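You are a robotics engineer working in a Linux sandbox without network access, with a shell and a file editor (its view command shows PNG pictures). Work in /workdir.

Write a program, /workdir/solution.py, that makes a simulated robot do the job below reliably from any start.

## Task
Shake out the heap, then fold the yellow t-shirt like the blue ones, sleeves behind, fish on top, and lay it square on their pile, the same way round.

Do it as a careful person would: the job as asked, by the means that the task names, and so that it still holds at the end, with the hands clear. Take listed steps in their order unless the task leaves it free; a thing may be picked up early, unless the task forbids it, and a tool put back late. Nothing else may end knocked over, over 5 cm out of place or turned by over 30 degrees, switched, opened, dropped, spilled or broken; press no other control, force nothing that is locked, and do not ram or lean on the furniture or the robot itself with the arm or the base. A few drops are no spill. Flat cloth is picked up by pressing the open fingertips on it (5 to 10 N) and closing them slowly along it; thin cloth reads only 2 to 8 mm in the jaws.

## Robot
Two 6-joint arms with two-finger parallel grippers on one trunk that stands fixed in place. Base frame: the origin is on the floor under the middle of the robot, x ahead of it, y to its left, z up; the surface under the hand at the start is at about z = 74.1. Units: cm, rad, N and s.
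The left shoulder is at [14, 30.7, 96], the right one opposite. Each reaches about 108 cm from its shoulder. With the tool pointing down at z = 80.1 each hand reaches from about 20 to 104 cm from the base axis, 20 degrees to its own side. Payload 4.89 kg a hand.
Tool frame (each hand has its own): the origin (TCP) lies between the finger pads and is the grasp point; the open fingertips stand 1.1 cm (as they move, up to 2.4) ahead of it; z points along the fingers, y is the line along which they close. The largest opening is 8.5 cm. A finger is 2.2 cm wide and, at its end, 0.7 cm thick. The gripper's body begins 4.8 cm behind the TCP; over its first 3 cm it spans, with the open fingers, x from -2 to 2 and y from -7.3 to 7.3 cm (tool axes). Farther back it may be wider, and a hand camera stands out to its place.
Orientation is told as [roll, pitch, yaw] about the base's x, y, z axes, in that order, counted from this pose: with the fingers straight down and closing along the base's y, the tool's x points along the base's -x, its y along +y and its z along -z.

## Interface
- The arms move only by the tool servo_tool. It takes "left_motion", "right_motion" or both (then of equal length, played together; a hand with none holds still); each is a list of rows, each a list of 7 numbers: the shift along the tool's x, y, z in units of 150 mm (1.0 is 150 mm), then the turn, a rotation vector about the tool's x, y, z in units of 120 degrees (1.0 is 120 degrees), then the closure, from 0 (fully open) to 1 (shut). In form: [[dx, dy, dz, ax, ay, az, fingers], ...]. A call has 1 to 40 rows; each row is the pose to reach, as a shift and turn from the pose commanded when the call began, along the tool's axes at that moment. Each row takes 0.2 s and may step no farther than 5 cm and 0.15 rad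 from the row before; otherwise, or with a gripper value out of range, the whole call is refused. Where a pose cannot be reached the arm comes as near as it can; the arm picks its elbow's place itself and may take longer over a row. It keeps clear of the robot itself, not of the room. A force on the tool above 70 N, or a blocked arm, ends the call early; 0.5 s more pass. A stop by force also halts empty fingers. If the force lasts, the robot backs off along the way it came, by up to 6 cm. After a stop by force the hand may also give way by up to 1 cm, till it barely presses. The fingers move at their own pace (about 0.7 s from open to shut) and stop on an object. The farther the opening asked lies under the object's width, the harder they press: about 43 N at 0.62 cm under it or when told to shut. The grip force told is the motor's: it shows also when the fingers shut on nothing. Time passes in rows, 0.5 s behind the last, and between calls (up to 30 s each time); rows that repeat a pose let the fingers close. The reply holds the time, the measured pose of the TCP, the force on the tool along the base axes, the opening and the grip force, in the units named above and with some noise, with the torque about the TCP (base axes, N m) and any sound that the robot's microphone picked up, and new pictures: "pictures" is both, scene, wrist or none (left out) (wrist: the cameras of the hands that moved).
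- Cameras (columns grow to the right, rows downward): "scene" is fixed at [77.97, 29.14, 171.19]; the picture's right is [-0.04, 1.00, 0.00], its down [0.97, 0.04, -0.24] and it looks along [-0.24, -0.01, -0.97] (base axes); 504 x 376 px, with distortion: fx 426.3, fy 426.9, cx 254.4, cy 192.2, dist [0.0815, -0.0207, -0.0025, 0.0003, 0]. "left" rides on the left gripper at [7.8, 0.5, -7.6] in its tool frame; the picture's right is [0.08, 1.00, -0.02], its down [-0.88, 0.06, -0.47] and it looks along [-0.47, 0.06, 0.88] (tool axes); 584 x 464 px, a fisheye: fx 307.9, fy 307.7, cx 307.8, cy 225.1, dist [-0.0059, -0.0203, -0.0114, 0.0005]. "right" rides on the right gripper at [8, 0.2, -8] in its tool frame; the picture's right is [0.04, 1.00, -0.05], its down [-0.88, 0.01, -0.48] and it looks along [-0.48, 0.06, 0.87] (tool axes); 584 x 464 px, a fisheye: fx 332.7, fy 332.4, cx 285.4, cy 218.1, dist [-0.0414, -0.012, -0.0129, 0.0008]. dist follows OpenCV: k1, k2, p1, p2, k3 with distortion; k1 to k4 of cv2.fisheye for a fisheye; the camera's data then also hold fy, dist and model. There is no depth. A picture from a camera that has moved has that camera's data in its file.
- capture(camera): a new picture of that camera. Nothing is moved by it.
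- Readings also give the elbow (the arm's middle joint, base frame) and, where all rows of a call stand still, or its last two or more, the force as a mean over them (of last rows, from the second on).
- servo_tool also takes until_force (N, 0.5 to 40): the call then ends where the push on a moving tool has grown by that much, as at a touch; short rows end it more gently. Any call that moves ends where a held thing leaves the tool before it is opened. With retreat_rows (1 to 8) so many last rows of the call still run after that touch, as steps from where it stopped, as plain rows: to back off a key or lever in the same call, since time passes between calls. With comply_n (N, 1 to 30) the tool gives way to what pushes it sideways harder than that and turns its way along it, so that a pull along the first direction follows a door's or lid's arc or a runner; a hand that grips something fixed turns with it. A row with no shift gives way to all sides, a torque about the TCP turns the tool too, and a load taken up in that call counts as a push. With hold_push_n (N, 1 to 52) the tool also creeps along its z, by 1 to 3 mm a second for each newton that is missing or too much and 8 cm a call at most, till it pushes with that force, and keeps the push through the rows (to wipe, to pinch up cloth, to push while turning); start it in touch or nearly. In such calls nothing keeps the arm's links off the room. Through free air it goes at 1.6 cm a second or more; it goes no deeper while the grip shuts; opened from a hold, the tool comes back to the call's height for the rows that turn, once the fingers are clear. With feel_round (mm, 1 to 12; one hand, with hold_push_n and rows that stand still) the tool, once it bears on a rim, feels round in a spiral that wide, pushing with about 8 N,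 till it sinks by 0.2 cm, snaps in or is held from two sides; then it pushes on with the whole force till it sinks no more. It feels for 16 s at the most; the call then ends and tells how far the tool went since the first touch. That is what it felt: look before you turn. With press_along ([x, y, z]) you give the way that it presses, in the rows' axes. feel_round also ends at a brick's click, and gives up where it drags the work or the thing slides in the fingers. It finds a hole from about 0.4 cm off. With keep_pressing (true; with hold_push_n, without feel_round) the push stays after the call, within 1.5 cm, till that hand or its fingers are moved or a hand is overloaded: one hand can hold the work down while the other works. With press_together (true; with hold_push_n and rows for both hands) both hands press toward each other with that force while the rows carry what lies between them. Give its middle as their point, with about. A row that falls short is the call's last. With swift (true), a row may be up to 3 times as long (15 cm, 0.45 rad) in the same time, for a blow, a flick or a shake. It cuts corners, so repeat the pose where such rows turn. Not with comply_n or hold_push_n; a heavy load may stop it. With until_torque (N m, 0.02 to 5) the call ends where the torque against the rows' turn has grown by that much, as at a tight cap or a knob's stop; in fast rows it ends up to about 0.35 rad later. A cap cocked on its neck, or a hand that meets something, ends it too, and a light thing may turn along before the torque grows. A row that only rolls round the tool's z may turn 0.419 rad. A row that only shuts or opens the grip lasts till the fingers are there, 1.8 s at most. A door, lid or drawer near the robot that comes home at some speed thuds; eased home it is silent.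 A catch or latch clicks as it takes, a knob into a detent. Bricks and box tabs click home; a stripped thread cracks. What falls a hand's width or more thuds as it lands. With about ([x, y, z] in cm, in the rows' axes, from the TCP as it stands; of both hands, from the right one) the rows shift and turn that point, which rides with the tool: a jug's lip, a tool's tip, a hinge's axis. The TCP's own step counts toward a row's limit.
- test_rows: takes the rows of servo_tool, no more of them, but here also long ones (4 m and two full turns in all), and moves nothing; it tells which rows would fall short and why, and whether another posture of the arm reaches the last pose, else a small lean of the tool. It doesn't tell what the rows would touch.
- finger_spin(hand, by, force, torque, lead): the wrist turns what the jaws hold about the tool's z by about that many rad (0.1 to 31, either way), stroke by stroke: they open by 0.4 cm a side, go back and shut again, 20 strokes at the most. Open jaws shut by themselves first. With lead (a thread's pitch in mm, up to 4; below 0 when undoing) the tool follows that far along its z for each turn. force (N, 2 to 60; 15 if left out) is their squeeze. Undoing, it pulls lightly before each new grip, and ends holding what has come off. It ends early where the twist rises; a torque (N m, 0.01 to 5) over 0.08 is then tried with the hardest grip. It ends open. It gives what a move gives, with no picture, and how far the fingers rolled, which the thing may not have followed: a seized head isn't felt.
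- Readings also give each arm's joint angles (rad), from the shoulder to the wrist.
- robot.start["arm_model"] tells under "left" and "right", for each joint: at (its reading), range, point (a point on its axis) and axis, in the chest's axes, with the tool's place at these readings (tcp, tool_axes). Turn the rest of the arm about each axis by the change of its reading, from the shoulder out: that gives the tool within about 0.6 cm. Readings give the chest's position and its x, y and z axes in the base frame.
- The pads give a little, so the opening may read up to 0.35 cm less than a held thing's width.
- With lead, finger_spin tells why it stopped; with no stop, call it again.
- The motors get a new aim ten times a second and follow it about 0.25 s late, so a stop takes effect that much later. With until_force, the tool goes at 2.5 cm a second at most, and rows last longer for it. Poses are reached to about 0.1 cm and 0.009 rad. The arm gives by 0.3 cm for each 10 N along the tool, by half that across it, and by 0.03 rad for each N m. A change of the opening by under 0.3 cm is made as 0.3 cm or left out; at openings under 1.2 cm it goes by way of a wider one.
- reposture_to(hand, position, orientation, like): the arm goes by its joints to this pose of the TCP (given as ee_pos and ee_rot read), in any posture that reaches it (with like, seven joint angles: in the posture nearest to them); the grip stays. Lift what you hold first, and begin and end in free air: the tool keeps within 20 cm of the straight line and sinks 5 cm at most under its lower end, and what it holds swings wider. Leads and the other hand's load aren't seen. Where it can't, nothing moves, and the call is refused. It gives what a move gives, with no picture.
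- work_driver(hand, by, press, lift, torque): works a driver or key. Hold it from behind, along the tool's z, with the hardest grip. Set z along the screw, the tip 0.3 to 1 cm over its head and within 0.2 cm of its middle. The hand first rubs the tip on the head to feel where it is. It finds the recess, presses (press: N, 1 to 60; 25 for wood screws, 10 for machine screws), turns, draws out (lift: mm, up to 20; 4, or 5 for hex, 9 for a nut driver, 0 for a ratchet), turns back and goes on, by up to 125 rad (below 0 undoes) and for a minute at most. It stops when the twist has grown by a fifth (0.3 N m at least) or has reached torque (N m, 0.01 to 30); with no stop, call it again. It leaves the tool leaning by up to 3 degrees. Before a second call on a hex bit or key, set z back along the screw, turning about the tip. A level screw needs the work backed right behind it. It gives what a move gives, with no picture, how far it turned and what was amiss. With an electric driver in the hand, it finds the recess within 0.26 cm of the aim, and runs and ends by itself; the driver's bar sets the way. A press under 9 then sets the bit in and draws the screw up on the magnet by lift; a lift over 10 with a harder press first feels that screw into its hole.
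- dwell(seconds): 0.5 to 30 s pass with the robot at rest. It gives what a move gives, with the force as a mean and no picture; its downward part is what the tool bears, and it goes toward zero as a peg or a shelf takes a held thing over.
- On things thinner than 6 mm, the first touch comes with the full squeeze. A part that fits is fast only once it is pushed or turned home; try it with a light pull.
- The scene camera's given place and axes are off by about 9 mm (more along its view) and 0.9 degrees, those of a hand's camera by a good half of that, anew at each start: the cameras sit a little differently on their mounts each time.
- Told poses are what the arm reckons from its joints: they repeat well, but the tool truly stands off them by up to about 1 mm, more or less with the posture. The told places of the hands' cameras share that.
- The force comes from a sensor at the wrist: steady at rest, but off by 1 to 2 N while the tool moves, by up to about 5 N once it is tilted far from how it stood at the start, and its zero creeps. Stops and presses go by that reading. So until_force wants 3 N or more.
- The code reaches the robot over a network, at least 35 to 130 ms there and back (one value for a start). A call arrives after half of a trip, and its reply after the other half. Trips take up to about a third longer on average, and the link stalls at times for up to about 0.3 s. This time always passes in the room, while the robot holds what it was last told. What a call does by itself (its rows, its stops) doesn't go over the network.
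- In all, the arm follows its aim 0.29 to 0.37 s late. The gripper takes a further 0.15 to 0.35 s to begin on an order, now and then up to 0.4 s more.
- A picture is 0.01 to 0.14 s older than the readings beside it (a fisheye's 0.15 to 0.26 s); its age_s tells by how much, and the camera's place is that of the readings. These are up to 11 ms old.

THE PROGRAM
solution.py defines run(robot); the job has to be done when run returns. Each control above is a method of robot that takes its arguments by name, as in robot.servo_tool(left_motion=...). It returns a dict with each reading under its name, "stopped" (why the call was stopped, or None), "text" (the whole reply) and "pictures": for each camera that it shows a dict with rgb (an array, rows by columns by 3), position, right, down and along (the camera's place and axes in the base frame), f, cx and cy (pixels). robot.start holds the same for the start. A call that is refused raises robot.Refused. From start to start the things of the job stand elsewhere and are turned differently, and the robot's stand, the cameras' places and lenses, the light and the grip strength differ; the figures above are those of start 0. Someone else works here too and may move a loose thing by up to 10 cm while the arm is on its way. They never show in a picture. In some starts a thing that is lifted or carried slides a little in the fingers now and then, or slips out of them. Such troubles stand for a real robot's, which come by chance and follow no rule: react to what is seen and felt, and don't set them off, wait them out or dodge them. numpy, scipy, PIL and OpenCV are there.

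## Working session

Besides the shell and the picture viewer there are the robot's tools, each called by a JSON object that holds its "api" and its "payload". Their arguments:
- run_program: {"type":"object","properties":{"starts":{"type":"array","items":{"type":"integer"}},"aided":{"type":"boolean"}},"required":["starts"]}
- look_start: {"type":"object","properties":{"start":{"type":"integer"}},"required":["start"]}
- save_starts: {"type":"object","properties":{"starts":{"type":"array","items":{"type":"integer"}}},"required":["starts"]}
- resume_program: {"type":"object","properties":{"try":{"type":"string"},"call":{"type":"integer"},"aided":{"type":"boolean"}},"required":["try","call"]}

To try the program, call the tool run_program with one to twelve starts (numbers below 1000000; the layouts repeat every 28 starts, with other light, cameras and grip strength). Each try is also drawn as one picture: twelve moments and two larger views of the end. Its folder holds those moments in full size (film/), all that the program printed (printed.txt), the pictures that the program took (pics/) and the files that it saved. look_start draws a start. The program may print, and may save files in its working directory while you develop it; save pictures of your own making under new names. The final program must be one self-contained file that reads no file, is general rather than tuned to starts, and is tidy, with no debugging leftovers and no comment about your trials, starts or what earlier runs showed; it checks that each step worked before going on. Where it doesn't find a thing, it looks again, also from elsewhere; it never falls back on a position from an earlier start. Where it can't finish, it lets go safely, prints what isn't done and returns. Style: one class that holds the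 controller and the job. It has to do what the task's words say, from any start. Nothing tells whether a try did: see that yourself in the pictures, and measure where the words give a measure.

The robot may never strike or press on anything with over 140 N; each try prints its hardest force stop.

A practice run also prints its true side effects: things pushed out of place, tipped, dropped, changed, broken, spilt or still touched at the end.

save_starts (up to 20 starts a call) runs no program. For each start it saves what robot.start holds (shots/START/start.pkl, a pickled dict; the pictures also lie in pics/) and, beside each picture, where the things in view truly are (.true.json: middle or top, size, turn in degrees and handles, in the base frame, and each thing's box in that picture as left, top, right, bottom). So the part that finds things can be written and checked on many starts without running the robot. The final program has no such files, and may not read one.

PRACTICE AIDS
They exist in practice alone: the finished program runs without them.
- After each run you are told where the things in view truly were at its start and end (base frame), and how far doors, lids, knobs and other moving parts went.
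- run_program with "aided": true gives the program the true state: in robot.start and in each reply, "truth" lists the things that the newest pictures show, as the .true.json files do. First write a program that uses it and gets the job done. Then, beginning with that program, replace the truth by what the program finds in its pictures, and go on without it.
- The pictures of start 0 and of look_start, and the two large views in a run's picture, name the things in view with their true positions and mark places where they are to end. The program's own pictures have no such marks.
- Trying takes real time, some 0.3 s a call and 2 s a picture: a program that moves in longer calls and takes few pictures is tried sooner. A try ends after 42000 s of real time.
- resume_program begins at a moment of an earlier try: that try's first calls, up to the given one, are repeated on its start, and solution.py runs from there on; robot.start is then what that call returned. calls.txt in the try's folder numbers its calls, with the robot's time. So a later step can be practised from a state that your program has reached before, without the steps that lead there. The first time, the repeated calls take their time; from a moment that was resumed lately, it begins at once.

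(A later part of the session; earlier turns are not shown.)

```bash
cd /workdir && ls && ls src dev runs | head -100 && cat src/a_core.py
```

```text
__pycache__
dev
pics
runs
shots
solution.py
src
start0
v
dev:
base.py
cam.py
e1.py
e2.py
e3.py
e4.py
edges.pkl
fake.py
harness.py
m.py
mk.sh
o2.py
ov.py
reach.py
show.py
t1.py
t2.py
x1.py

runs:
003_start0
004_start0
005_start0
005_start2
005_start3
005_start4
006_start0
006_start1
006_start10
006_start11
006_start2
006_start3
006_start4
006_start5
006_start6
006_start7
006_start8
006_start9
007_start9
008_start0
008_start10
008_start12
008_start15
008_start18
008_start2
008_start21
008_start27
008_start3
008_start4
008_start6
008_start8

src:
a_core.py
b_survey.py
c_air.py
"""Shakes out the yellow t-shirt, folds it like the blue ones and lays it on their pile.

Lengths are in cm and angles in rad, in the base frame. A hand's pose is the vector
[x, y, z, yaw, lean_x, lean_y, closure]: the fingers point down, turned by yaw, and are then tipped
toward the lean vector by its length.
"""
import cv2
import numpy as np
from scipy import ndimage, optimize
from scipy.spatial import cKDTree
from scipy.spatial.transform import Rotation

LEFT, RIGHT = HANDS = ("left", "right")
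UP = np.array([0.0, 0.0, 1.0])
FINGERS_DOWN = np.diag([-1.0, 1.0, -1.0])
FULL_GAP = 8.5
YAW_RANGE = {LEFT: (-1.75, 2.3), RIGHT: (-1.6, 2.9)}
CELL = 0.2  # side of a cell of the maps of the table


def unit(vector):
    return np.asarray(vector, float) / (np.linalg.norm(vector) + 1e-12)


def heading(angle):
    return np.array([np.cos(angle), np.sin(angle)])


def bearing(vector):
    return float(np.arctan2(vector[1], vector[0]))


def left_of(vector):
    return np.array([-vector[1], vector[0]])


def wrapped(angle, period=2 * np.pi):
    return (angle + period / 2) % period - period / 2


def distance(a, b):
    return float(np.linalg.norm(np.subtract(a, b)))


class ShirtFolder:
    def __init__(self, robot):
        self.robot = robot
        self.reading = robot.start
        self.closure = {hand: 0.0 for hand in HANDS}
        chest = np.array(robot.start["chest position"], float)
        self.base = {hand: chest + robot.start["arm_model"][hand]["point"][0] for hand in HANDS}
        self.table = chest[2] - 22.0  # a working height to look at, until the top has been touched
        self.white = {}
        self.mount_error = np.zeros(6)
        self.origin = self.ahead = self.side = None
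        self.pile = None

    # ---------------------------------------------------------------- moving

    @staticmethod
    def axes(pose):
        tipped = Rotation.from_rotvec(pose[..., [5, 4, 3]] * [1, -1, 0]) * Rotation.from_rotvec(UP * pose[..., 3:4])
        return tipped.as_matrix() @ FINGERS_DOWN

    @staticmethod
    def fingertips(gap):
        """How far the fingertips stand ahead of the TCP at this opening."""
        link = 5.715
        return 2.4 - link * (1 - np.sqrt(1 - (gap / (2 * link) - 0.103) ** 2))

    def pose(self, hand):
        axes = Rotation.from_euler("xyz", self.reading[hand + "_ee_rot"]).as_matrix() @ FINGERS_DOWN
        lean = unit(axes[:2, 2]) * np.arccos(np.clip(-axes[2, 2], -1, 1))
        upright = Rotation.from_rotvec([-lean[1], lean[0], 0.0]).as_matrix() @ axes
        middle = np.mean(YAW_RANGE[hand])
        yaw = middle + wrapped(bearing(-upright[:, 0]) - middle)
        return np.array([*self.reading[hand + "_ee_pos"], yaw, *lean, self.closure[hand]])

    def over(self, spot, height, yaw=0.0, lean=(0.0, 0.0), closure=0.0):
        """The pose at this height over a spot of the table."""
        return np.array([spot[0], spot[1], self.table + height, yaw, lean[0], lean[1], closure])

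    @staticmethod
    def moved(pose, by=(0.0, 0.0), rise=0.0, closure=None):
        pose = pose + [by[0], by[1], rise, 0, 0, 0, 0]
        if closure is not None:
            pose[6] = closure
        return pose

    def gap(self, hand):
        return self.reading[hand + "_finger_gap"]

    def holds(self, hand):
        return self.closure[hand] == 1 and self.gap(hand) > 0.05

    def outward(self, hand, spot):
        return unit(np.asarray(spot)[:2] - self.base[hand][:2])

    def spare_reach(self, hand, place, leans):
        """How much farther the arm could stretch with its TCP at this place, for each of the leans."""
        tilt = np.linalg.norm(leans, axis=1, keepdims=True) + 1e-9
        fingers = np.hstack([leans * np.sin(tilt) / tilt, -np.cos(tilt)])
        wrist = place - 24.2 * fingers - self.base[hand]
        offset = 13.4 if hand == LEFT else -13.4
        radius = np.maximum(np.hypot(wrist[:, 0], wrist[:, 1]), 14.0)
        pan = np.arctan2(wrist[:, 1], wrist[:, 0]) + np.arcsin(offset / radius)
        normal = np.stack([-np.sin(pan), np.cos(pan), 0 * pan], 1)
        link = np.cross(fingers, normal)
        link *= 10.0 / np.linalg.norm(link, axis=1, keepdims=True)
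        return 80.8 - np.linalg.norm(wrist - link + offset * normal, axis=1)

    def within_reach(self, hand, pose, toward=None, most=1.3):
        """The pose with the least further lean that reaches it, and the reach that is then to spare."""
        toward = self.outward(hand, pose) if toward is None else toward
        leans = pose[4:6] + np.arange(0, most + 0.005, 0.01)[:, None] * toward
        spare = self.spare_reach(hand, pose[:3], leans)
        best = int(np.argmax(np.minimum(spare, 0)))
        return np.array([*pose[:4], *leans[best], pose[6]]), spare[best]

    def path(self, ways, pace, turn):
        """Rows of poses through the waypoints, in step for all hands that move."""
        rows = {hand: [] for hand in ways}
        last = {hand: self.pose(hand) for hand in ways}
        shares = np.linspace(0, 1, 25)
        count = len(next(iter(ways.values())))
        for leg, step in enumerate(np.broadcast_to(pace, count)):
            lines, cost = {}, np.full(len(shares) - 1, 1e-6)
            for hand in ways:
                goal = ways[hand][leg]
                lines[hand] = np.array([self.within_reach(hand, last[hand] + share * (goal - last[hand]))[0]
                                        for share in shares])
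                change = np.diff(lines[hand], axis=0)
                turns = Rotation.from_matrix(self.axes(lines[hand]))
                turning = (turns[:-1].inv() * turns[1:]).magnitude()
                cost = np.max([cost, np.linalg.norm(change[:, :3], axis=1) / step, turning / turn], axis=0)
                last[hand] = goal
            total = np.concatenate([[0], np.cumsum(cost)])
            marks = np.linspace(0, total[-1], int(np.ceil(total[-1])) + 1)[1:]
            for hand, line in lines.items():
                rows[hand] += list(np.stack([np.interp(marks, total, column) for column in line.T], 1))
        return rows

    def move(self, ways, pace=4.6, swift=False, **options):
        """Takes the hands through their waypoints; tells whether they got to the end."""
        ways = {hand: np.atleast_2d(way) for hand, way in ways.items()}
        rows = self.path(ways, pace, 0.4 if swift else 0.135)
        for first in range(0, len(next(iter(rows.values()))), 40):
            motions = {}
            for hand, poses in rows.items():
                start = self.pose(hand)
                into_tool = self.axes(start).T
                motions[hand + "_motion"] = [
                    [*(into_tool @ (pose[:3] - start[:3]) / 15).tolist(),
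                     *(Rotation.from_matrix(into_tool @ self.axes(pose)).as_rotvec(degrees=True) / 120).tolist(),
                     float(np.clip(round(pose[6], 4), 0, 1))]
                    for pose in poses[first:first + 40]]
                self.closure[hand] = motions[hand + "_motion"][-1][6]
            self.reading = self.robot.servo_tool(**motions, **options, **({"swift": True} if swift else {}))
            if self.reading["stopped"]:
                return False
        return True

    def set_jaws(self, hand, closure):
        self.closure[hand] = closure
        self.reading = self.robot.servo_tool(**{hand + "_motion": [[0.0] * 6 + [closure]]})

    # ---------------------------------------------------------------- seeing

    def picture(self, hand):
        """A picture of a hand's camera, with the tool's axes at that moment."""
        reply = self.robot.capture(camera=hand)
        return dict(reply["pictures"][hand], hand=hand, tool=self.axes(self.pose(hand)))

    def project(self, picture, points, mount_error=None):
        """Column and row at which a hand's fisheye shows the points, and whether it shows them."""
        if mount_error is None:
            mount_error = self.mount_error * (picture["hand"] == LEFT)
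        twist = Rotation.from_rotvec(picture["tool"] @ mount_error[3:]).as_matrix()
        camera = twist @ np.stack([picture["right"], picture["down"], picture["along"]], 1)
        local = (points - picture["position"] - picture["tool"] @ mount_error[:3]) @ camera
        radius = np.hypot(local[..., 0], local[..., 1]) + 1e-9
        angle = np.arctan2(radius, local[..., 2])
        scale = angle * np.polyval([*picture["dist"][::-1], 1.0], angle * angle) / radius
        column = picture["cx"] + picture["f"] * scale * local[..., 0]
        row = picture["cy"] + picture["fy"] * scale * local[..., 1]
        rows, columns = picture["rgb"].shape[:2]
        return column, row, (angle < 1.0) & (column >= 0) & (column <= columns - 1) & (row >= 0) & (row <= rows - 1)

    def tints(self, picture):
        """Per pixel: red over green, green over blue and brightness, as logarithms against the table's colour."""
        levels = np.log((cv2.GaussianBlur(picture["rgb"].astype(np.float32), (0, 0), 0.7)
                         / self.white[picture["hand"]] + 0.03).astype(np.float32))
        return np.dstack([levels[..., 0] - levels[..., 1], levels[..., 1] - levels[..., 2], levels[..., 1]])

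    @staticmethod
    def is_yellow(tints):
        return (tints[..., 1] > 0.36) & (tints[..., 1] > 1.5 * tints[..., 0]) & (tints[..., 0] > -0.1)

    @staticmethod
    def is_red(tints):
        return (tints[..., 0] > 0.4) & (tints[..., 0] - tints[..., 1] > 0.3)

    @staticmethod
    def is_blue(tints):
        return tints[..., 0] + tints[..., 1] < -0.24

    @staticmethod
    def largest(mask):
        labels, count = ndimage.label(mask)
        return labels == 1 + np.argmax(np.bincount(labels.ravel())[1:]) if count else mask

    def top_view(self, picture, middle, half, height, cell=CELL):
        """The picture's tints on a level plane: the cells' places, their tints, and which cells are in view."""
        steps = np.arange(-half, half, cell)
        spots = np.stack(np.meshgrid(middle[0] + steps, middle[1] + steps, indexing="ij"), -1)
        column, row, seen = self.project(picture, np.dstack([spots, np.full(spots.shape[:2], self.table + height)]))
        tints = cv2.remap(self.tints(picture), column.astype(np.float32), row.astype(np.float32), cv2.INTER_LINEAR)
        return spots, tints * seen[..., None], seen

    def spot(self, depth, offset):
        """The spot that lies so deep behind the table's near edge and so far left of the right arm's foot."""
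        return self.origin + depth * self.ahead + offset * self.side

    def depth(self, spots):
        return (spots - self.origin) @ self.ahead

    def offset(self, spots):
        return (spots - self.origin) @ self.side

    def viewpoint(self, hand, spot, height, yaw=0.0):
        """A pose from which the hand's camera sees the spot from above, clear of the fingers."""
        pose = self.over(spot + 3 * heading(yaw), height, yaw, -0.2 * heading(yaw))
        while self.within_reach(hand, pose, most=0.15)[1] < 0:
            pose = self.moved(pose, -self.outward(hand, pose), -0.3)
        return pose

    def rest_pose(self):
        """Where the right hand waits, out of the left one's way."""
        return self.over(self.base[RIGHT][:2] + [42.0, -8.0], 32.0, 0.4)

    def look_from(self, hand, pose, **others):
        ways = {name: [goal] * 3 for name, goal in {hand: pose, **others}.items()}
        self.move(ways)
        return self.picture(hand)
```

```bash
cd /workdir && cat src/b_survey.py src/c_air.py
```

```text
    # ---------------------------------------------------------------- the table and the pile

    def survey(self):
        """Finds the table's colour, near edge and height, and the pile."""
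        spots = {LEFT: self.base[LEFT][:2] + [54.0, 0.0], RIGHT: self.base[RIGHT][:2] + [52.0, 38.0]}
        self.move({hand: [self.viewpoint(hand, spots[hand], 42.0)] * 3 for hand in HANDS})
        pictures = {hand: self.picture(hand) for hand in HANDS}
        for hand in HANDS:
            self.white[hand] = self.table_colour(pictures[hand], spots[hand] + [8.0, 8.0])
        self.find_edge(pictures.values())
        self.move({RIGHT: self.rest_pose()})
        self.touch_table(pictures[LEFT])
        self.find_edge(pictures.values())
        for picture in (pictures[RIGHT], pictures[LEFT], None):
            self.pile = self.pile_in(picture or self.picture(RIGHT), self.spot(30.0, 45.0), 45.0, 4.0)
            if self.pile:
                break
        else:
            raise RuntimeError("the pile of blue t-shirts was not found")
        self.calibrate()
        self.locate_pile()

    def table_colour(self, picture, middle):
        steps = np.arange(-18.0, 18.0)
        points = np.stack(np.meshgrid(middle[0] + steps, middle[1] + steps, [self.table]), -1).reshape(-1, 3)
        column, row, seen = self.project(picture, points)
        colours = picture["rgb"][row[seen].astype(int), column[seen].astype(int)].astype(float)
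        palest = colours.min(1)
        pale = colours[palest >= np.percentile(palest, 60)]
        unclipped = pale[pale.max(1) < 252]
        return np.median(unclipped if len(unclipped) > 40 else pale, axis=0)

    def find_edge(self, pictures):
        """The table's near edge is the line with the clearest step from dark floor to pale top."""
        slants = np.radians(np.arange(-30, 30.1, 0.5))
        depths = np.arange(20.0, 66.0, 0.25)
        score = 0
        for picture in pictures:
            paleness = np.log(cv2.GaussianBlur(picture["rgb"].min(2).astype(np.float32), (0, 0), 1) + 10)
            y = picture["position"][1] + np.arange(-30.0, 30.0)
            x = depths[None, :, None] - np.tan(slants)[:, None, None] * (y - 25.0)
            column, row, seen = self.project(picture, np.stack(np.broadcast_arrays(x, y, self.table), -1))
            level = ndimage.map_coordinates(paleness, [row, column], order=1)
            score = score + (np.clip(level[:, 4:] - level[:, :-4], -0.4, 0.4) * (seen[:, 4:] & seen[:, :-4])).sum(2)
        slant, depth = np.unravel_index(np.argmax(score), score.shape)
        self.ahead = heading(slants[slant])
        self.side = left_of(self.ahead)
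        on_edge = np.array([depths[depth + 2], 25.0])
        self.origin = on_edge + self.side * ((self.base[RIGHT][:2] - on_edge) @ self.side)

    def touch_table(self, picture):
        """Feels for the table's top at a bare spot."""
        spots, tints, seen = self.top_view(picture, self.spot(20.0, self.offset(self.base[LEFT][:2])), 32.0, 0.0, 0.5)
        bare = seen & (np.abs(tints[..., :2]).max(2) < 0.2) & (tints[..., 2] > -0.7) & (self.depth(spots) > 0)
        room = ndimage.distance_transform_edt(np.pad(ndimage.binary_closing(bare), 1))[1:-1, 1:-1]
        spot = spots[np.unravel_index(np.argmax(room), room.shape)]
        low = self.over(spot, 5.5, closure=0.5)
        self.move({LEFT: [self.moved(low, rise=14.0), low]})
        self.move({LEFT: self.moved(low, rise=-5.9)}, pace=0.15, until_force=5)
        if not self.reading["stopped"]:
            raise RuntimeError("the table's top was not felt")
        self.table = self.pose(LEFT)[2] - self.fingertips(self.gap(LEFT)) - 0.05
        self.move({LEFT: self.moved(self.pose(LEFT), rise=20.0)})

    def pile_in(self, picture, middle, half, height):
        """The top blue shirt as the picture shows it, or None."""
        spots, tints, _ = self.top_view(picture, middle, half, height)
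        blue = ndimage.binary_opening(self.is_blue(tints) & (tints[..., 2] > -1.3), iterations=2)
        shirt = ndimage.binary_fill_holes(self.largest(blue & (self.depth(spots) > -3)))
        fish = self.largest(self.is_red(tints) & shirt)
        if shirt.sum() * CELL ** 2 < 200 or fish.sum() * CELL ** 2 < 10:
            return None
        centre, _, angle = cv2.minAreaRect(spots[shirt].astype(np.float32))
        along = max((heading(np.radians(angle + quarter)) for quarter in (0, 90)),
                    key=lambda direction: np.ptp(spots[shirt] @ direction))
        redness = np.clip(tints[..., 0], 0, 0.5) * ndimage.binary_dilation(fish, iterations=4)
        return dict(centre=np.array(centre), along=along * np.sign(along @ self.ahead), height=height,
                    length=np.ptp(spots[shirt] @ along), width=np.ptp(spots[shirt] @ left_of(along)),
                    fish=np.tensordot(redness, spots, 2) / redness.sum())

    def calibrate(self):
        """Sights the pile's fish from several sides, for its height and for how the left camera really sits."""
        for _ in range(3):
            sightings = []
            for yaw, height in ((0.0, 36.0), (-1.6, 30.0), (-1.6, 17.0), (0.0, 17.0), (1.6, 17.0), (1.6, 30.0)):
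                picture = self.look_from(LEFT, self.viewpoint(LEFT, self.pile["fish"], height, yaw))
                spots, tints, _ = self.top_view(picture, self.pile["fish"], 18.0, self.pile["height"], 0.1)
                fish = ndimage.binary_dilation(self.largest(self.is_red(tints)), iterations=8)
                rim = ndimage.binary_dilation(fish, iterations=8) & ~fish
                if fish.sum() > 1500 and self.is_blue(tints)[rim].mean() > 0.85:
                    redness = np.clip(tints[..., 0], 0, 0.5) * fish
                    self.pile["fish"] = np.tensordot(redness, spots, 2) / redness.sum()
                    place = np.array([*self.pile["fish"], self.table + self.pile["height"]])
                    sightings.append((picture, np.array(self.project(picture, place)[:2])))
            if len(sightings) < 3:
                continue

            def misfit(guess):
                errors = [np.array(self.project(picture, guess[:3], guess[3:])[:2]) - pixel
                          for picture, pixel in sightings]
                return np.concatenate([*errors, 0.4 * guess[3:] / ([0.3] * 3 + [0.006] * 3)])

            fit = optimize.least_squares(misfit, [*place, *np.zeros(6)], x_scale=[1] * 6 + [0.02] * 3)
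            self.note("calib", len(sightings), fit.x.round(3), fit.fun.round(2))
            if np.abs(fit.fun).max() < 3.0:
                self.mount_error = fit.x[3:]
                self.pile["height"] = fit.x[2] - self.table
                return

    def locate_pile(self):
        for height, yaw in ((36.0, 0.0), (44.0, -0.6), (44.0, 0.6)):
            picture = self.look_from(LEFT, self.viewpoint(LEFT, self.pile["fish"], height, yaw))
            pile = self.pile_in(picture, self.pile["fish"], 32.0, self.pile["height"] - 0.7)
            if pile:
                self.pile = dict(pile, height=self.pile["height"])
                self.note("pile", self.pile)
                return
        raise RuntimeError("the pile of blue t-shirts was not found")

    def pile_border(self):
        """The offset at which the free part of the table begins."""
        pile = self.pile
        return self.offset(pile["centre"]) + 0.5 * (
            pile["length"] * abs(pile["along"] @ self.side) + pile["width"] * abs(pile["along"] @ self.ahead))

    # ---------------------------------------------------------------- picking cloth off the table

    def cloth_in(self, picture, middle, height=0.7):
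        """The yellow shirt as the picture shows it on the table, or None."""
        spots, tints, seen = self.top_view(picture, middle, 48.0, height)
        on_table = self.depth(spots) > -0.5
        yellow = ndimage.binary_opening(self.is_yellow(tints) & on_table)
        warm = (tints[..., 0] > 0.2) & (tints[..., 0] + tints[..., 1] > 0.35) & (self.depth(spots) > 1.5)
        red = ndimage.binary_opening(self.is_red(tints) & on_table)
        mask = ndimage.binary_fill_holes(self.largest(yellow | red | ndimage.binary_opening(warm, iterations=2)))
        if (mask & yellow).sum() * CELL ** 2 < 60:
            return None
        contours, _ = cv2.findContours(mask.astype(np.uint8), cv2.RETR_EXTERNAL, cv2.CHAIN_APPROX_NONE)
        cells = max(contours, key=len)[:, 0]
        outline = ndimage.gaussian_filter1d(spots[cells[:, 1], cells[:, 0]], 1.5, axis=0, mode="wrap")
        return dict(spots=spots, tints=tints, mask=mask, outline=outline, area=mask.sum() * CELL ** 2,
                    centre=spots[mask].mean(0), fish=spots[red & mask], picture=picture)

    def find_cloth(self, near, height=0.7):
        """Looks for the yellow shirt from above, first at this spot, until it is in the middle of the view."""
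        border = self.pile_border()
        elsewhere = [self.spot(25.0, border + 25.0), self.spot(25.0, border - 5.0), self.spot(35.0, border + 55.0)]
        for _ in range(6):
            picture = self.look_from(LEFT, self.viewpoint(LEFT, near, 44.0, bearing(self.ahead)),
                                     right=self.rest_pose())
            cloth = self.cloth_in(picture, near, height)
            if cloth and distance(cloth["centre"], near) < 9:
                return cloth
            if not cloth and not elsewhere:
                break
            near = cloth["centre"] if cloth else elsewhere.pop(0)
        raise RuntimeError("the yellow t-shirt was not found on the table")

    def ground(self, spot, margin=0.0):
        """The height of what lies under a spot: the pile's or none."""
        away = np.asarray(spot)[:2] - self.pile["centre"]
        inside = (abs(away @ self.pile["along"]) < self.pile["length"] / 2 + margin
                  and abs(away @ left_of(self.pile["along"])) < self.pile["width"] / 2 + margin)
        return self.pile["height"] if inside else 0.0

    def is_clear(self, pose):
        """Whether the camera and the knuckles stay off the table and the pile."""
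        corners = np.array([[10.0, 2.3, -6.6], [10.0, -2.3, -6.6], [0.0, 6.5, -4.0], [0.0, -6.5, -4.0]])
        return all(corner[2] > self.table + self.ground(corner, 1.5) + 0.8
                   for corner in pose[:3] + corners @ self.axes(pose).T)

    def pinch_pose(self, hand, spot, across, gap=4.0, height=0.1, yaw_near=None, play=0.0):
        """The pose that sets the open fingertips astride the spot, closing along across give or take play."""
        low, high = YAW_RANGE[hand]
        yaw_near = (low + high) / 2 if yaw_near is None else yaw_near
        wanted = yaw_near + wrapped(bearing(across) - np.pi / 2 - yaw_near, np.pi)
        for swerve in sorted(np.arange(-play, play + 0.01, 0.2), key=abs):
            for yaw in wanted + swerve + np.array([0, -np.pi, np.pi]):
                if not low <= yaw <= high:
                    continue
                toward = heading(yaw) * np.sign(heading(yaw) @ self.outward(hand, spot))
                for tilt in np.arange(0, 0.71, 0.05):
                    ahead = self.fingertips(gap)
                    pose = self.over(spot - toward * ahead * np.sin(tilt) * 0.6,
                                     height + ahead * np.cos(tilt) + 1.1 * np.sin(tilt),
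                                     yaw, toward * tilt, 1 - gap / FULL_GAP)
                    if self.within_reach(hand, pose, most=0)[1] > 0.4 and self.is_clear(pose):
                        return pose
        return None

    def pinch(self, poses, lift=2.5):
        """Presses the open fingertips on the cloth, closes them along it and lifts a little."""
        above = {hand: self.moved(pose, rise=9.0) for hand, pose in poses.items()}
        self.move({hand: [self.moved(pose, rise=5.0), pose] for hand, pose in above.items()})
        ways = {}
        for hand, pose in poses.items():
            gap = FULL_GAP * (1 - pose[6])
            ways[hand] = [self.moved(pose, rise=rise) for rise in (2.5, 0.6, 0.0)]
            for count, share in enumerate((0.8, 0.6, 0.4, 0.2, 0.0, 0.0, 0.0)):
                rise = (self.fingertips(gap * share) - self.fingertips(gap)) * np.cos(np.linalg.norm(pose[4:6]))
                rub = 0.06 * (-1) ** count * heading(pose[3])
                ways[hand].append(self.moved(pose, rub, rise, 1 - gap * share / FULL_GAP))
            ways[hand] += [self.moved(ways[hand][-1], rise=0.15), self.moved(ways[hand][-1], rise=lift)]
        return self.move(ways) and all(self.holds(hand) for hand in poses)

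    # ---------------------------------------------------------------- shaking out

    def hanging_spot(self):
        """A spot well over the table that both hands reach, as far from the pile as they can."""
        offset = self.pile_border() + 15.0
        while distance(self.spot(24.0, offset), self.base[RIGHT][:2]) > 87.0:
            offset -= 1.0
        return self.spot(24.0, offset)

    def side_pose(self, hand, place, swerve, back=0.0, closure=0.0):
        """The hand nearly level, pointing at the place from so far back."""
        yaw = bearing(self.outward(hand, self.hanging_spot())) + swerve
        tilt = (1.2 if hand == LEFT else 1.33) - 0.008 * back
        return np.array([*(place[:2] - back * heading(yaw)), place[2], yaw, *(tilt * heading(yaw)), closure])

    def silhouette(self, picture):
        """The hanging shirt in a picture: its mask, and its shading within the mask."""
        tints = self.tints(picture)
        mask = ndimage.binary_fill_holes(self.largest(ndimage.binary_opening(self.is_yellow(tints))))
        shading = np.clip(tints[..., 2] - np.median(tints[..., 2][mask]), -0.7, 0.7) if mask.any() else 0.0
        return cv2.GaussianBlur(np.dstack([mask, 1.5 * shading * mask]).astype(np.float32), (0, 0), 1.5)

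    def sample(self, picture, image, points):
        column, row, _ = self.project(picture, points.reshape(len(points), -1, 3))
        values = cv2.remap(image, column.astype(np.float32), row.astype(np.float32), cv2.INTER_LINEAR)
        return values.reshape(*points.shape[:-1], -1)

    def low_ends(self, picture, silhouette, top):
        """The lowest ends of the hanging shirt, put on the upright plane through top that faces the camera."""
        across = np.array([*left_of(unit((top - picture["position"])[:2])), 0.0])
        drops = np.arange(12.0, min(58.0, top[2] - self.table - 12), CELL)
        plane = top + np.arange(-20, 20, CELL)[:, None, None] * across - drops[None, :, None] * UP
        mask = self.sample(picture, silhouette, plane)[..., 0] > 0.5
        lowest = ndimage.gaussian_filter1d((mask * np.arange(len(drops))).max(1).astype(float), 2.0)
        ends = (lowest == ndimage.maximum_filter1d(lowest, 21)) & (lowest > max(lowest.max() - 1.5 / CELL, 0))
        return [plane[column, np.flatnonzero(mask[column])[-1]] for column in np.flatnonzero(ends & mask.any(1))]

    def lowest_tip(self, pictures, top):
        """Where to take the hanging shirt's lowest end. Its range is that at which the pictures agree on it."""
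        silhouettes = [self.silhouette(picture) for picture in pictures]
        camera = np.array(pictures[1]["position"])
        found = []
        for end in self.low_ends(pictures[1], silhouettes[1], top):
            ray = unit(end - camera)
            aside, above = np.meshgrid(np.arange(-3.6, 3.7, CELL), np.arange(-1.4, 4.1, CELL))
            patch = aside[..., None] * unit([*left_of(ray[:2]), 0.0]) + above[..., None] * UP
            weight = np.exp(-(aside ** 2 + (above - 1) ** 2) / 10)
            scales = 1 + np.arange(-16, 16, 0.4) / distance(end, camera)
            points = camera + scales[:, None, None, None] * (end + patch - camera)
            looks = [self.sample(picture, image, points) for picture, image in zip(pictures, silhouettes)]
            cost = sum(np.sqrt((np.square(look - looks[1]).sum(-1) * weight).sum((1, 2)) / weight.sum())
                       for look in looks)
            best = np.argmin(cost)
            held = (looks[1][best, ..., 0] > 0.5) & (above < 2.0) & (np.abs(aside) < 2.6)
            tip = points[best][held].mean(0) + UP * (1.7 - above[held].mean())
            found.append((cost[best] + 0.1 * tip[2], tip))
        return min(found, key=lambda entry: entry[0])[1] if found else None

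    def take_lowest(self, hand, holder, eye):
        """The free hand looks at the hanging shirt from three sides and takes its lowest end."""
        swerves = [0.5, 0.0, -0.5] if hand == RIGHT else [-1.7, -1.25, -0.8]
        for attempt in range(3):
            top = self.pose(holder)[:3]
            pictures = []
            for swerve in swerves:
                if pictures or attempt:
                    self.move({hand: [self.side_pose(hand, eye, swerve, 24.0)] * 2}, pace=6.0, swift=True)
                pictures.append(self.picture(hand))
                ends = self.low_ends(pictures[-1], self.silhouette(pictures[-1]), top)
                if ends:
                    eye = eye + UP * (min(end[2] for end in ends) - pictures[-1]["position"][2])
                    eye[2] = max(eye[2], self.table + 20.0)
                if not self.holds(holder):
                    return False
            swerves.reverse()
            tip = self.lowest_tip(pictures, top)
            if tip is None or tip[2] < self.table + 17.0:
                continue
            easiest = -0.6 if hand == LEFT else 0.0
            inward = wrapped(bearing(top - tip) - bearing(self.outward(hand, top)) - easiest)
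            swerve = easiest + 0.5 * np.sin(inward)
            self.note("tip", hand, tip.round(1), swerve)
            self.move({hand: [self.side_pose(hand, tip, swerve, back, 0.15) for back in (11.0, 1.5, -0.4)]})
            self.set_jaws(hand, 1.0)
            if self.holds(hand):
                return self.holds(holder)
            self.move({hand: self.side_pose(hand, tip, swerve, 14.0)})
        return False

    def hang_by_two_ends(self):
        """From a hold of the left hand, the hands in turn take the lowest end. Gives their distance, or None."""
        spot = self.hanging_spot()
        held = self.pose(LEFT)
        toward = {hand: self.outward(hand, spot) for hand in HANDS}
        high = self.over(spot, 66.0, held[3], 0.7 * toward[LEFT], 1.0)
        eye = np.array([*spot, self.table + 35.0])
        watch = self.side_pose(RIGHT, eye, 0.5, 24.0)
        self.move({LEFT: [self.moved(held, rise=22.0), high], RIGHT: [watch, watch]})
        if not self.holds(LEFT) or not self.take_lowest(RIGHT, LEFT, eye):
            return None
        right = self.over(spot - 7 * toward[RIGHT], 56.0, bearing(toward[RIGHT]), 1.05 * toward[RIGHT], 1.0)
        left = self.over(spot + 16 * self.side, 54.0, held[3] / 2 - 0.4, 0.8 * heading(bearing(toward[LEFT]) - 0.5), 1.0)
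        if not self.move({LEFT: left, RIGHT: right}) or not self.holds(RIGHT):
            return None
        self.set_jaws(LEFT, 0.0)
        eye = np.array([*spot, self.table + 29.0])
        high = self.over(spot - 2 * toward[RIGHT], 70.0, right[3], right[4:6], 1.0)
        self.move({LEFT: [self.moved(left, 10 * self.side, closure=0.0), *[self.side_pose(LEFT, eye, -1.7, 24.0)] * 2],
                   RIGHT: [(right + high) / 2, high, high]})
        if not self.holds(RIGHT) or not self.take_lowest(LEFT, RIGHT, eye):
            return None
        return distance(self.pose(LEFT)[:3], self.pose(RIGHT)[:3])

    def pair(self, middle, across, span, height, yaws):
        """Poses of both hands holding the cloth, the left one toward across."""
        return {hand: self.over(middle + sign * span / 2 * across, height, yaws[hand], closure=1.0)
                for hand, sign in ((LEFT, 1), (RIGHT, -1))}

    def carry(self, stations, **options):
        """Moves both hands through pairs of poses; tells whether both still hold the cloth."""
        arrived = self.move({hand: [station[hand] for station in stations] for hand in HANDS}, **options)
        return arrived and all(self.holds(hand) for hand in HANDS)

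    def shake(self):
        now = {hand: self.pose(hand) for hand in HANDS}
        strokes = [(-3.0, 5.0), (0.0, -6.0), (-3.0, 5.0), (0.0, -6.0), (-3.0, 5.0), (0.0, 0.0)]
        return self.carry([{hand: self.moved(now[hand], by * self.ahead, rise) for hand in HANDS}
                           for by, rise in strokes], pace=14.0, swift=True)

    def let_go(self, directions, gap=3.5):
        """Opens the hands where they are and draws them off the cloth in these directions."""
        ways = {}
        for hand, direction in directions.items():
            pose = self.moved(self.pose(hand), closure=1 - gap / FULL_GAP)
            ways[hand] = [self.moved(pose, by * direction, rise) for by, rise in
                          ((0.15, 0.0), (0.3, 0.0), (0.45, 0.0), (0.8, 0.1), (2.0, 0.6), (3.0, 3.0), (3.0, 12.0))]
        self.move(ways)

    def lay_away(self, span, hang, yaws):
        """Shakes the shirt between the hands and lays it down with its free edge toward the robot."""
        offset = self.pile_border() + 4.0 + span / 2 + max(0.0, 42.0 - span) / 3
        end = hang + 7.0
        stations = [self.pair(self.spot(depth, offset), self.side, span, height, yaws) for depth, height in
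                    ((14.0, hang + 16.0), (2.0, hang + 7.0), (6.0, hang + 1.5), (end - 3.0, 6.0), (end, 4.0))]
        for station in stations[-2:]:
            while not self.is_clear(self.within_reach(RIGHT, station[RIGHT])[0]):
                station[RIGHT][2] += 0.5
        if not (self.carry(stations[:1]) and self.shake() and self.carry(stations[1:])):
            return None
        self.let_go({LEFT: unit(self.ahead + self.side), RIGHT: -self.side}, gap=5.0)
        return self.spot(end - hang / 2, offset)
```

```bash
cd /workdir && cat dev/mk.sh dev/harness.py dev/x1.py dev/show.py dev/cam.py dev/fake.py
```

```text
#!/bin/bash
cd /workdir; cat src/[a-y]_*.py dev/harness.py $1 > solution.py; python3 -m py_compile solution.py; date


# ================= development harness =================
import time as _time, pickle as _pickle, traceback as _tb
class _Proxy:
    def __init__(s,robot):
        s.r=robot; s.start=robot.start; s.Refused=robot.Refused; s.n=0; s.t0=_time.time(); s.f=open('log.txt','w'); s.truth=None; s.pics=0; s.job=None; s.blue=None; s.states={}; s.take(robot.start)
    def note(s,*a): print(*a,file=s.f,flush=True)
    def take(s,rep):
        s.truth=None
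        for t in rep.get('truth') or []:
            if 'yellow' in t['name']: s.truth=t
            elif s.blue is None or t['centre'][2]>s.blue['centre'][2]-.5: s.blue=t
    def __getattr__(s,name):
        fn=getattr(s.r,name)
        def call(**kw):
            who='<'.join([f.name for f in _tb.extract_stack()[::-1] if f.name not in('call','move','carry','picture','look_from')][:2])
            rep=fn(**kw); s.n+=1
            if name=='capture':
                s.take(rep); s.pics+=1; t=s.truth
                s.note(f"[{s.n}] pic#{s.pics} {kw['camera']} {who}",t and (t['own_corners'],t['neck'],t['lies_open']))
            elif 'left_ee_pos' in rep:
                s.note(f"[{s.n}] {who} rows={max([len(v) for v in kw.values() if isinstance(v,list)]+[0])} t={rep['time']} real={_time.time()-s.t0:.0f}",*[f"| {h[0]} {np.round(rep[h+'_ee_pos'],1).tolist()} Fz {rep[h+'_ft_force'][2]} gap {rep[h+'_finger_gap']}" for h in HANDS if h+'_motion' in kw],'STOP '+rep['stopped'] if rep['stopped'] else '')
                extra=[l for l in rep['text'].split('\n') if not l.startswith(('time','left_','right_','chest','left joints','right joints','stopped','pictures','truth'))]
                if extra: s.note('    TEXT',extra)
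            if s.job is not None:
                s.states[s.n]=_pickle.loads(_pickle.dumps(dict({k:v for k,v in s.job.__dict__.items() if k not in('robot','reading','note')},_truth=s.truth,_blue=s.blue,_pic=s.pics if name=='capture' else None,_reading={k:v for k,v in s.job.reading.items() if k!='pictures'})))
            return rep
        return call
def run(robot):
    p=_Proxy(robot); job=Dev(p); job.note=p.note; p.job=job
    try: job.dev()
    except Exception: p.note(_tb.format_exc()); print('EXC',_tb.format_exc()[-200:])
    _pickle.dump(p.states,open('states.pkl','wb'))
class Dev(ShirtFolder):
    def dev(s):
        s.survey(); s.note('table',s.table,'blue',s.robot.blue,'ahead',s.ahead,s.origin)
        c=s.find_cloth(s.spot(28,s.pile_border()+20),4.0)
        spot=s.hanging_spot(); eye=np.array([*spot,s.table+35])
        p=s.over(c['centre'],6.2,0,closure=.35)
        s.move({LEFT:s.moved(p,rise=12),RIGHT:s.side_pose(RIGHT,eye,.55,30)})
        s.move({LEFT:[p]+[s.moved(p,rise=.15*i,closure=1) for i in range(1,6)]+[s.moved(p,rise=4,closure=1)]})
        if not s.holds(LEFT): return s.note('FAIL heap')
        span=s.hang_by_two_ends()
        if not span: return s.note('FAIL hang')
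        s.note('span',span)
        a=bearing(s.ahead)
        m=s.lay_away(span+2.5,30,{LEFT:a-1.4,RIGHT:a+1.4})
        if m is None: return s.note('FAIL lay')
        for rnd in range(2):
            c=s.find_cloth(m); t=s.robot.truth; oc=np.array(t['own_corners'])[:,:2]; N=np.array(t['neck'][:2]); O=c['outline']
            dep=s.depth(oc); s.note('LAY',rnd,'depths',dep.round(),s.depth(N).round(),'area',c['area'],'fish',len(c['fish'])*.04)
            if max(dep[:2])<18 and distance(*oc[:2])>20:
                kind='hem'; P=[O[np.argmin(np.linalg.norm(O-q,axis=1))] for q in oc[:2]]
            elif np.linalg.norm(O-N,axis=1).min()<4.5 and s.depth(N)<28:
                kind='sh'; i=int(np.argmin(np.linalg.norm(O-N,axis=1))); P=[]
                for d in(1,-1):
                    j=i
                    while distance(O[j%len(O)],N)<10.5: j+=d
                    P.append(O[j%len(O)])
            else: return s.note('FAIL kind')
            P.sort(key=lambda q:-s.offset(q)); ac=unit(P[0]-P[1]); inw=-left_of(ac); s.note(kind,P)
            if kind=='hem':
                poses={LEFT:s.pinch_pose(LEFT,P[0]+1.5*inw-1.0*ac,ac,yaw_near=0,play=.8),RIGHT:s.pinch_pose(RIGHT,P[1]+1.5*inw+1.0*ac,ac,yaw_near=0,play=1.2)}
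            else:
                poses={LEFT:s.pinch_pose(LEFT,P[0]+inw,inw,yaw_near=-1.2,play=.8),RIGHT:s.pinch_pose(RIGHT,P[1]+inw,inw,yaw_near=1.5,play=1.2)}
            if any(v is None for v in poses.values()): return s.note('FAIL reach',poses)
            s.note('poses',{h:v.round(2) for h,v in poses.items()})
            if not s.pinch(poses): return s.note('FAIL pinch')
            span=distance(poses[LEFT][:2],poses[RIGHT][:2]); turn=wrapped(bearing(s.side)-bearing(ac))
            yaws={h:float(np.clip(poses[h][3]+turn,*YAW_RANGE[h])) for h in HANDS}
            if kind=='hem':
                m=s.lay_away(max(span,27),37,yaws)
                if m is None: return s.note('FAIL lay')
                continue
            b=s.pile_border(); A=s.spot(43,b+17); E=s.spot(4,b+25); d=unit(E-A); ac=-left_of(d); span=max(span,20)
            yaws={h:float(np.clip(yaws[h]+wrapped(bearing(ac)-bearing(s.side)),*YAW_RANGE[h])) for h in HANDS}
            st=[s.pair(E-k*d,ac,span,h,yaws) for k,h in((28,52),(44,43),(39,38),(4,5),(0,3))]
            if not(s.carry(st[:1]) and s.shake() and s.carry(st[1:])): return s.note('FAIL lay2')
            s.let_go({LEFT:d,RIGHT:d})
            c=s.find_cloth(E-19*d); s.note('FINAL',c['area'],len(c['fish'])*.04); return
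# usage: show.py out x y half z files...   (ortho views, 3 a row; prefix r: for the raw picture)
import sys,glob; sys.path.insert(0,'dev')
from cam import *
out=sys.argv[1]; x,y,h,z=map(float,sys.argv[2:6]); ims=[]; N=450
for f in sys.argv[6:]:
    if f.startswith('r:'):
        a=load(f[2:])['rgb']; H,W=a.shape[:2]; im=cv2.resize(a[:,(W-H)//2:(W+H)//2],(N,N))
    else:
        kw=dict(x0=x-h,x1=x+h,y0=y-h,y1=y+h,res=2*h/N); im=grid(ortho(load(f),z,**kw)[0],**kw)[:N,:N].copy()
    cv2.putText(im,f.split('/')[-3][4:]+' '+f.split('/')[-1][:5],(25,N-8),0,.5,(0,0,255),1); ims.append(im)
n=min(4,len(ims))
while len(ims)%n: ims.append(ims[0]*0)
save(out,np.vstack([np.hstack(ims[i:i+n]) for i in range(0,len(ims),n)]))
import numpy as np, cv2, json, pickle
def project(p, P):
    P=np.asarray(P,float)
    d=P-np.asarray(p['position'])
    x=d@np.asarray(p['right']); y=d@np.asarray(p['down']); z=d@np.asarray(p['along'])
    k=np.asarray(p['dist'])
    if p['model']=='fisheye':
        r=np.hypot(x,y)+1e-9; t=np.arctan2(r,z); t2=t*t
        s=t*(1+t2*(k[0]+t2*(k[1]+t2*(k[2]+t2*k[3]))))/r
        a,b=x*s,y*s; ok=t<1.05
    else:
        ok=z>1; z=np.maximum(z,1); x=x/z;y=y/z; r2=x*x+y*y; ok=ok&(r2<1)
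        g=1+r2*(k[0]+r2*(k[1]+r2*k[4]))
        a=x*g+2*k[2]*x*y+k[3]*(r2+2*x*x); b=y*g+k[2]*(r2+2*y*y)+2*k[3]*x*y
    u=p['f']*a+p['cx']; v=p['fy']*b+p['cy']
    h,w=p['rgb'].shape[:2]
    return u,v,ok&(u>=0)&(u<=w-1)&(v>=0)&(v<=h-1)
def ortho(p,z,x0=20,x1=130,y0=-50,y1=120,res=0.2):
    xs=np.arange(x1,x0,-res); ys=np.arange(y1,y0,-res)
    X,Y=np.meshgrid(xs,ys,indexing='ij')
    u,v,ok=project(p,np.stack([X,Y,np.full_like(X,z)],-1))
    im=cv2.remap(p['rgb'],u.astype('f4'),v.astype('f4'),cv2.INTER_CUBIC)
    im[~ok]=0
    return im,ok
def grid(im,x0=20,x1=130,y0=-50,y1=120,res=0.2,step=10):
    im=im.copy()
    for x in range(int(np.ceil(x0/step))*step,int(x1)+1,step):
        r=int((x1-x)/res); cv2.putText(im,str(x),(0,r+4),0,.4,(255,0,0),1)
        for y in range(int(np.ceil(y0/step))*step,int(y1)+1,step):
            c=int((y1-y)/res); cv2.circle(im,(c,r),1,(255,0,0),-1)
            cv2.putText(im,str(y),(c-8,10),0,.4,(255,0,0),1)
    return im
def load(path):
    p=json.load(open(path[:-4]+'.json')); p['rgb']=cv2.imread(path)[:,:,::-1].copy(); return p
def save(path,im): cv2.imwrite(path,im[:,:,::-1] if im.ndim==3 else im)
# kinematic stand-in: checks row limits and reach of a program offline
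import sys,pickle,json; sys.path.insert(0,'/workdir/dev')
import numpy as np
from base import Arm,Rot,rpy,R0
class Fake:
    class Refused(Exception): pass
    def __init__(s,n,quiet=False):
        s.start=pickle.load(open(f'/workdir/shots/{n}/start.pkl','rb')); s.things=json.load(open(f'/workdir/shots/{n}/pics/000_scene.true.json'))['things']
        s.st=dict(s.start); s.arm={h:Arm(s.start['arm_model'][h],np.array([0,0,96.])) for h in('left','right')}; s.q={h:s.arm[h].at for h in s.arm}
        s.zt=s.things[1]['centre'][2]-3.1; s.n=n; s.warn=[]
    def links(s,h):
        p,R,P,A=s.arm[h].fk(s.q[h]); c=p-24.2*R[:,2]
        seg=[(P[2],P[3],4.5),(P[3],P[4],5),(P[4],c,5),(c,p-9*R[:,2],4.5),(p-9*R[:,2],p,2),(p+R@[9,0,-9],p+R@[9,0,-9.1],3),(p+R@[-9,0,-16],p+R@[-9,0,-16.1],3),(p+R@[0,5,-6],p+R@[0,-5,-6],2)]
        return np.array([[*(a+f*(b-a)),r] for a,b,r in seg for f in np.linspace(0,1,8)])
    def servo_tool(s,left_motion=None,right_motion=None,swift=False,until_force=None,**k):
        import traceback
        who='<'.join([f.name for f in traceback.extract_stack()[::-1] if f.name not in('servo_tool','call','move','carry','look_from')][:2])
        s.st=dict(s.st,stopped=None,text=''); M={h:m for h,m in(('left',left_motion),('right',right_motion)) if m}
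        S={h:(np.array(s.st[h+'_ee_pos']),rpy(*s.st[h+'_ee_rot'])) for h in M}; prev=dict(S); f=3 if swift else 1; W={}
        n=len(next(iter(M.values()))); assert n<=40 and all(len(m)==n for m in M.values())
        for i in range(n):
            for h,m in M.items():
                r=np.array(m[i]); p=S[h][0]+S[h][1]@r[:3]*15; R=S[h][1]@Rot.from_rotvec(r[3:6]*np.radians(120)).as_matrix()
                if np.linalg.norm(p-prev[h][0])>5*f or Rot.from_matrix(prev[h][1].T@R).magnitude()>.15*f or not 0<=r[6]<=1: raise s.Refused(f'{who} {h} row {i}')
                prev[h]=(p,R); q,e=s.arm[h].ik(p,R,s.q[h])
                if e>.3: W[h+' short']=max(W.get(h+' short',0),round(e,1))
                if np.abs(q-s.q[h]).max()>.45*(1.5 if swift else 1): W[h+' jump']=max(W.get(h+' jump',0),round(np.abs(q-s.q[h]).max(),2))
                if abs(np.sin(q[4]))<.2: W[h+' sing']=round(q[4],2)
                if q[2]>2.7: W[h+' tight']=round(q[2],2)
                s.q[h]=q; s.st[h+'_ee_pos']=list(p); s.st[h+'_ee_rot']=list(Rot.from_matrix(R@R0).as_euler('xyz')); s.st[h+'_finger_gap']=max(.2,8.5*(1-r[6]))
                if until_force and p[2]<s.zt+2.3: s.st['stopped']='touch'; return s.st
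            a,b=s.links('left'),s.links('right'); d=(np.linalg.norm(a[:,None,:3]-b[None,:,:3],axis=2)-a[:,None,3]-b[None,:,3]).min()
            if d<2.5: W['near']=min(W.get('near',9),round(d,1))
        s.st['time']=round(s.st['time']+n*.2+.6,1)
        if W: s.warn.append((who,{k:float(v) for k,v in W.items()}))
        return s.st
    def capture(s,camera): return dict(pictures={camera:s.start['pictures'][camera]})
def setup(mod,n):
    f=Fake(n); j=mod.ShirtFolder(f); j.note=lambda *a:None; j.table=f.zt
    o,a=pickle.load(open('/workdir/dev/edges.pkl','rb'))[n]; j.origin=o; j.ahead=mod.heading(a); j.side=mod.left_of(j.ahead)
    t=f.things[1]; j.pile=dict(centre=np.array(t['centre'][:2]),fish=np.array(t['centre'][:2]),along=mod.heading(np.radians(t['yaw']+90)),height=4.2,length=22.9,width=18.9)
    j.white={h:np.full(3,200.) for h in mod.HANDS}
    return f,j
```

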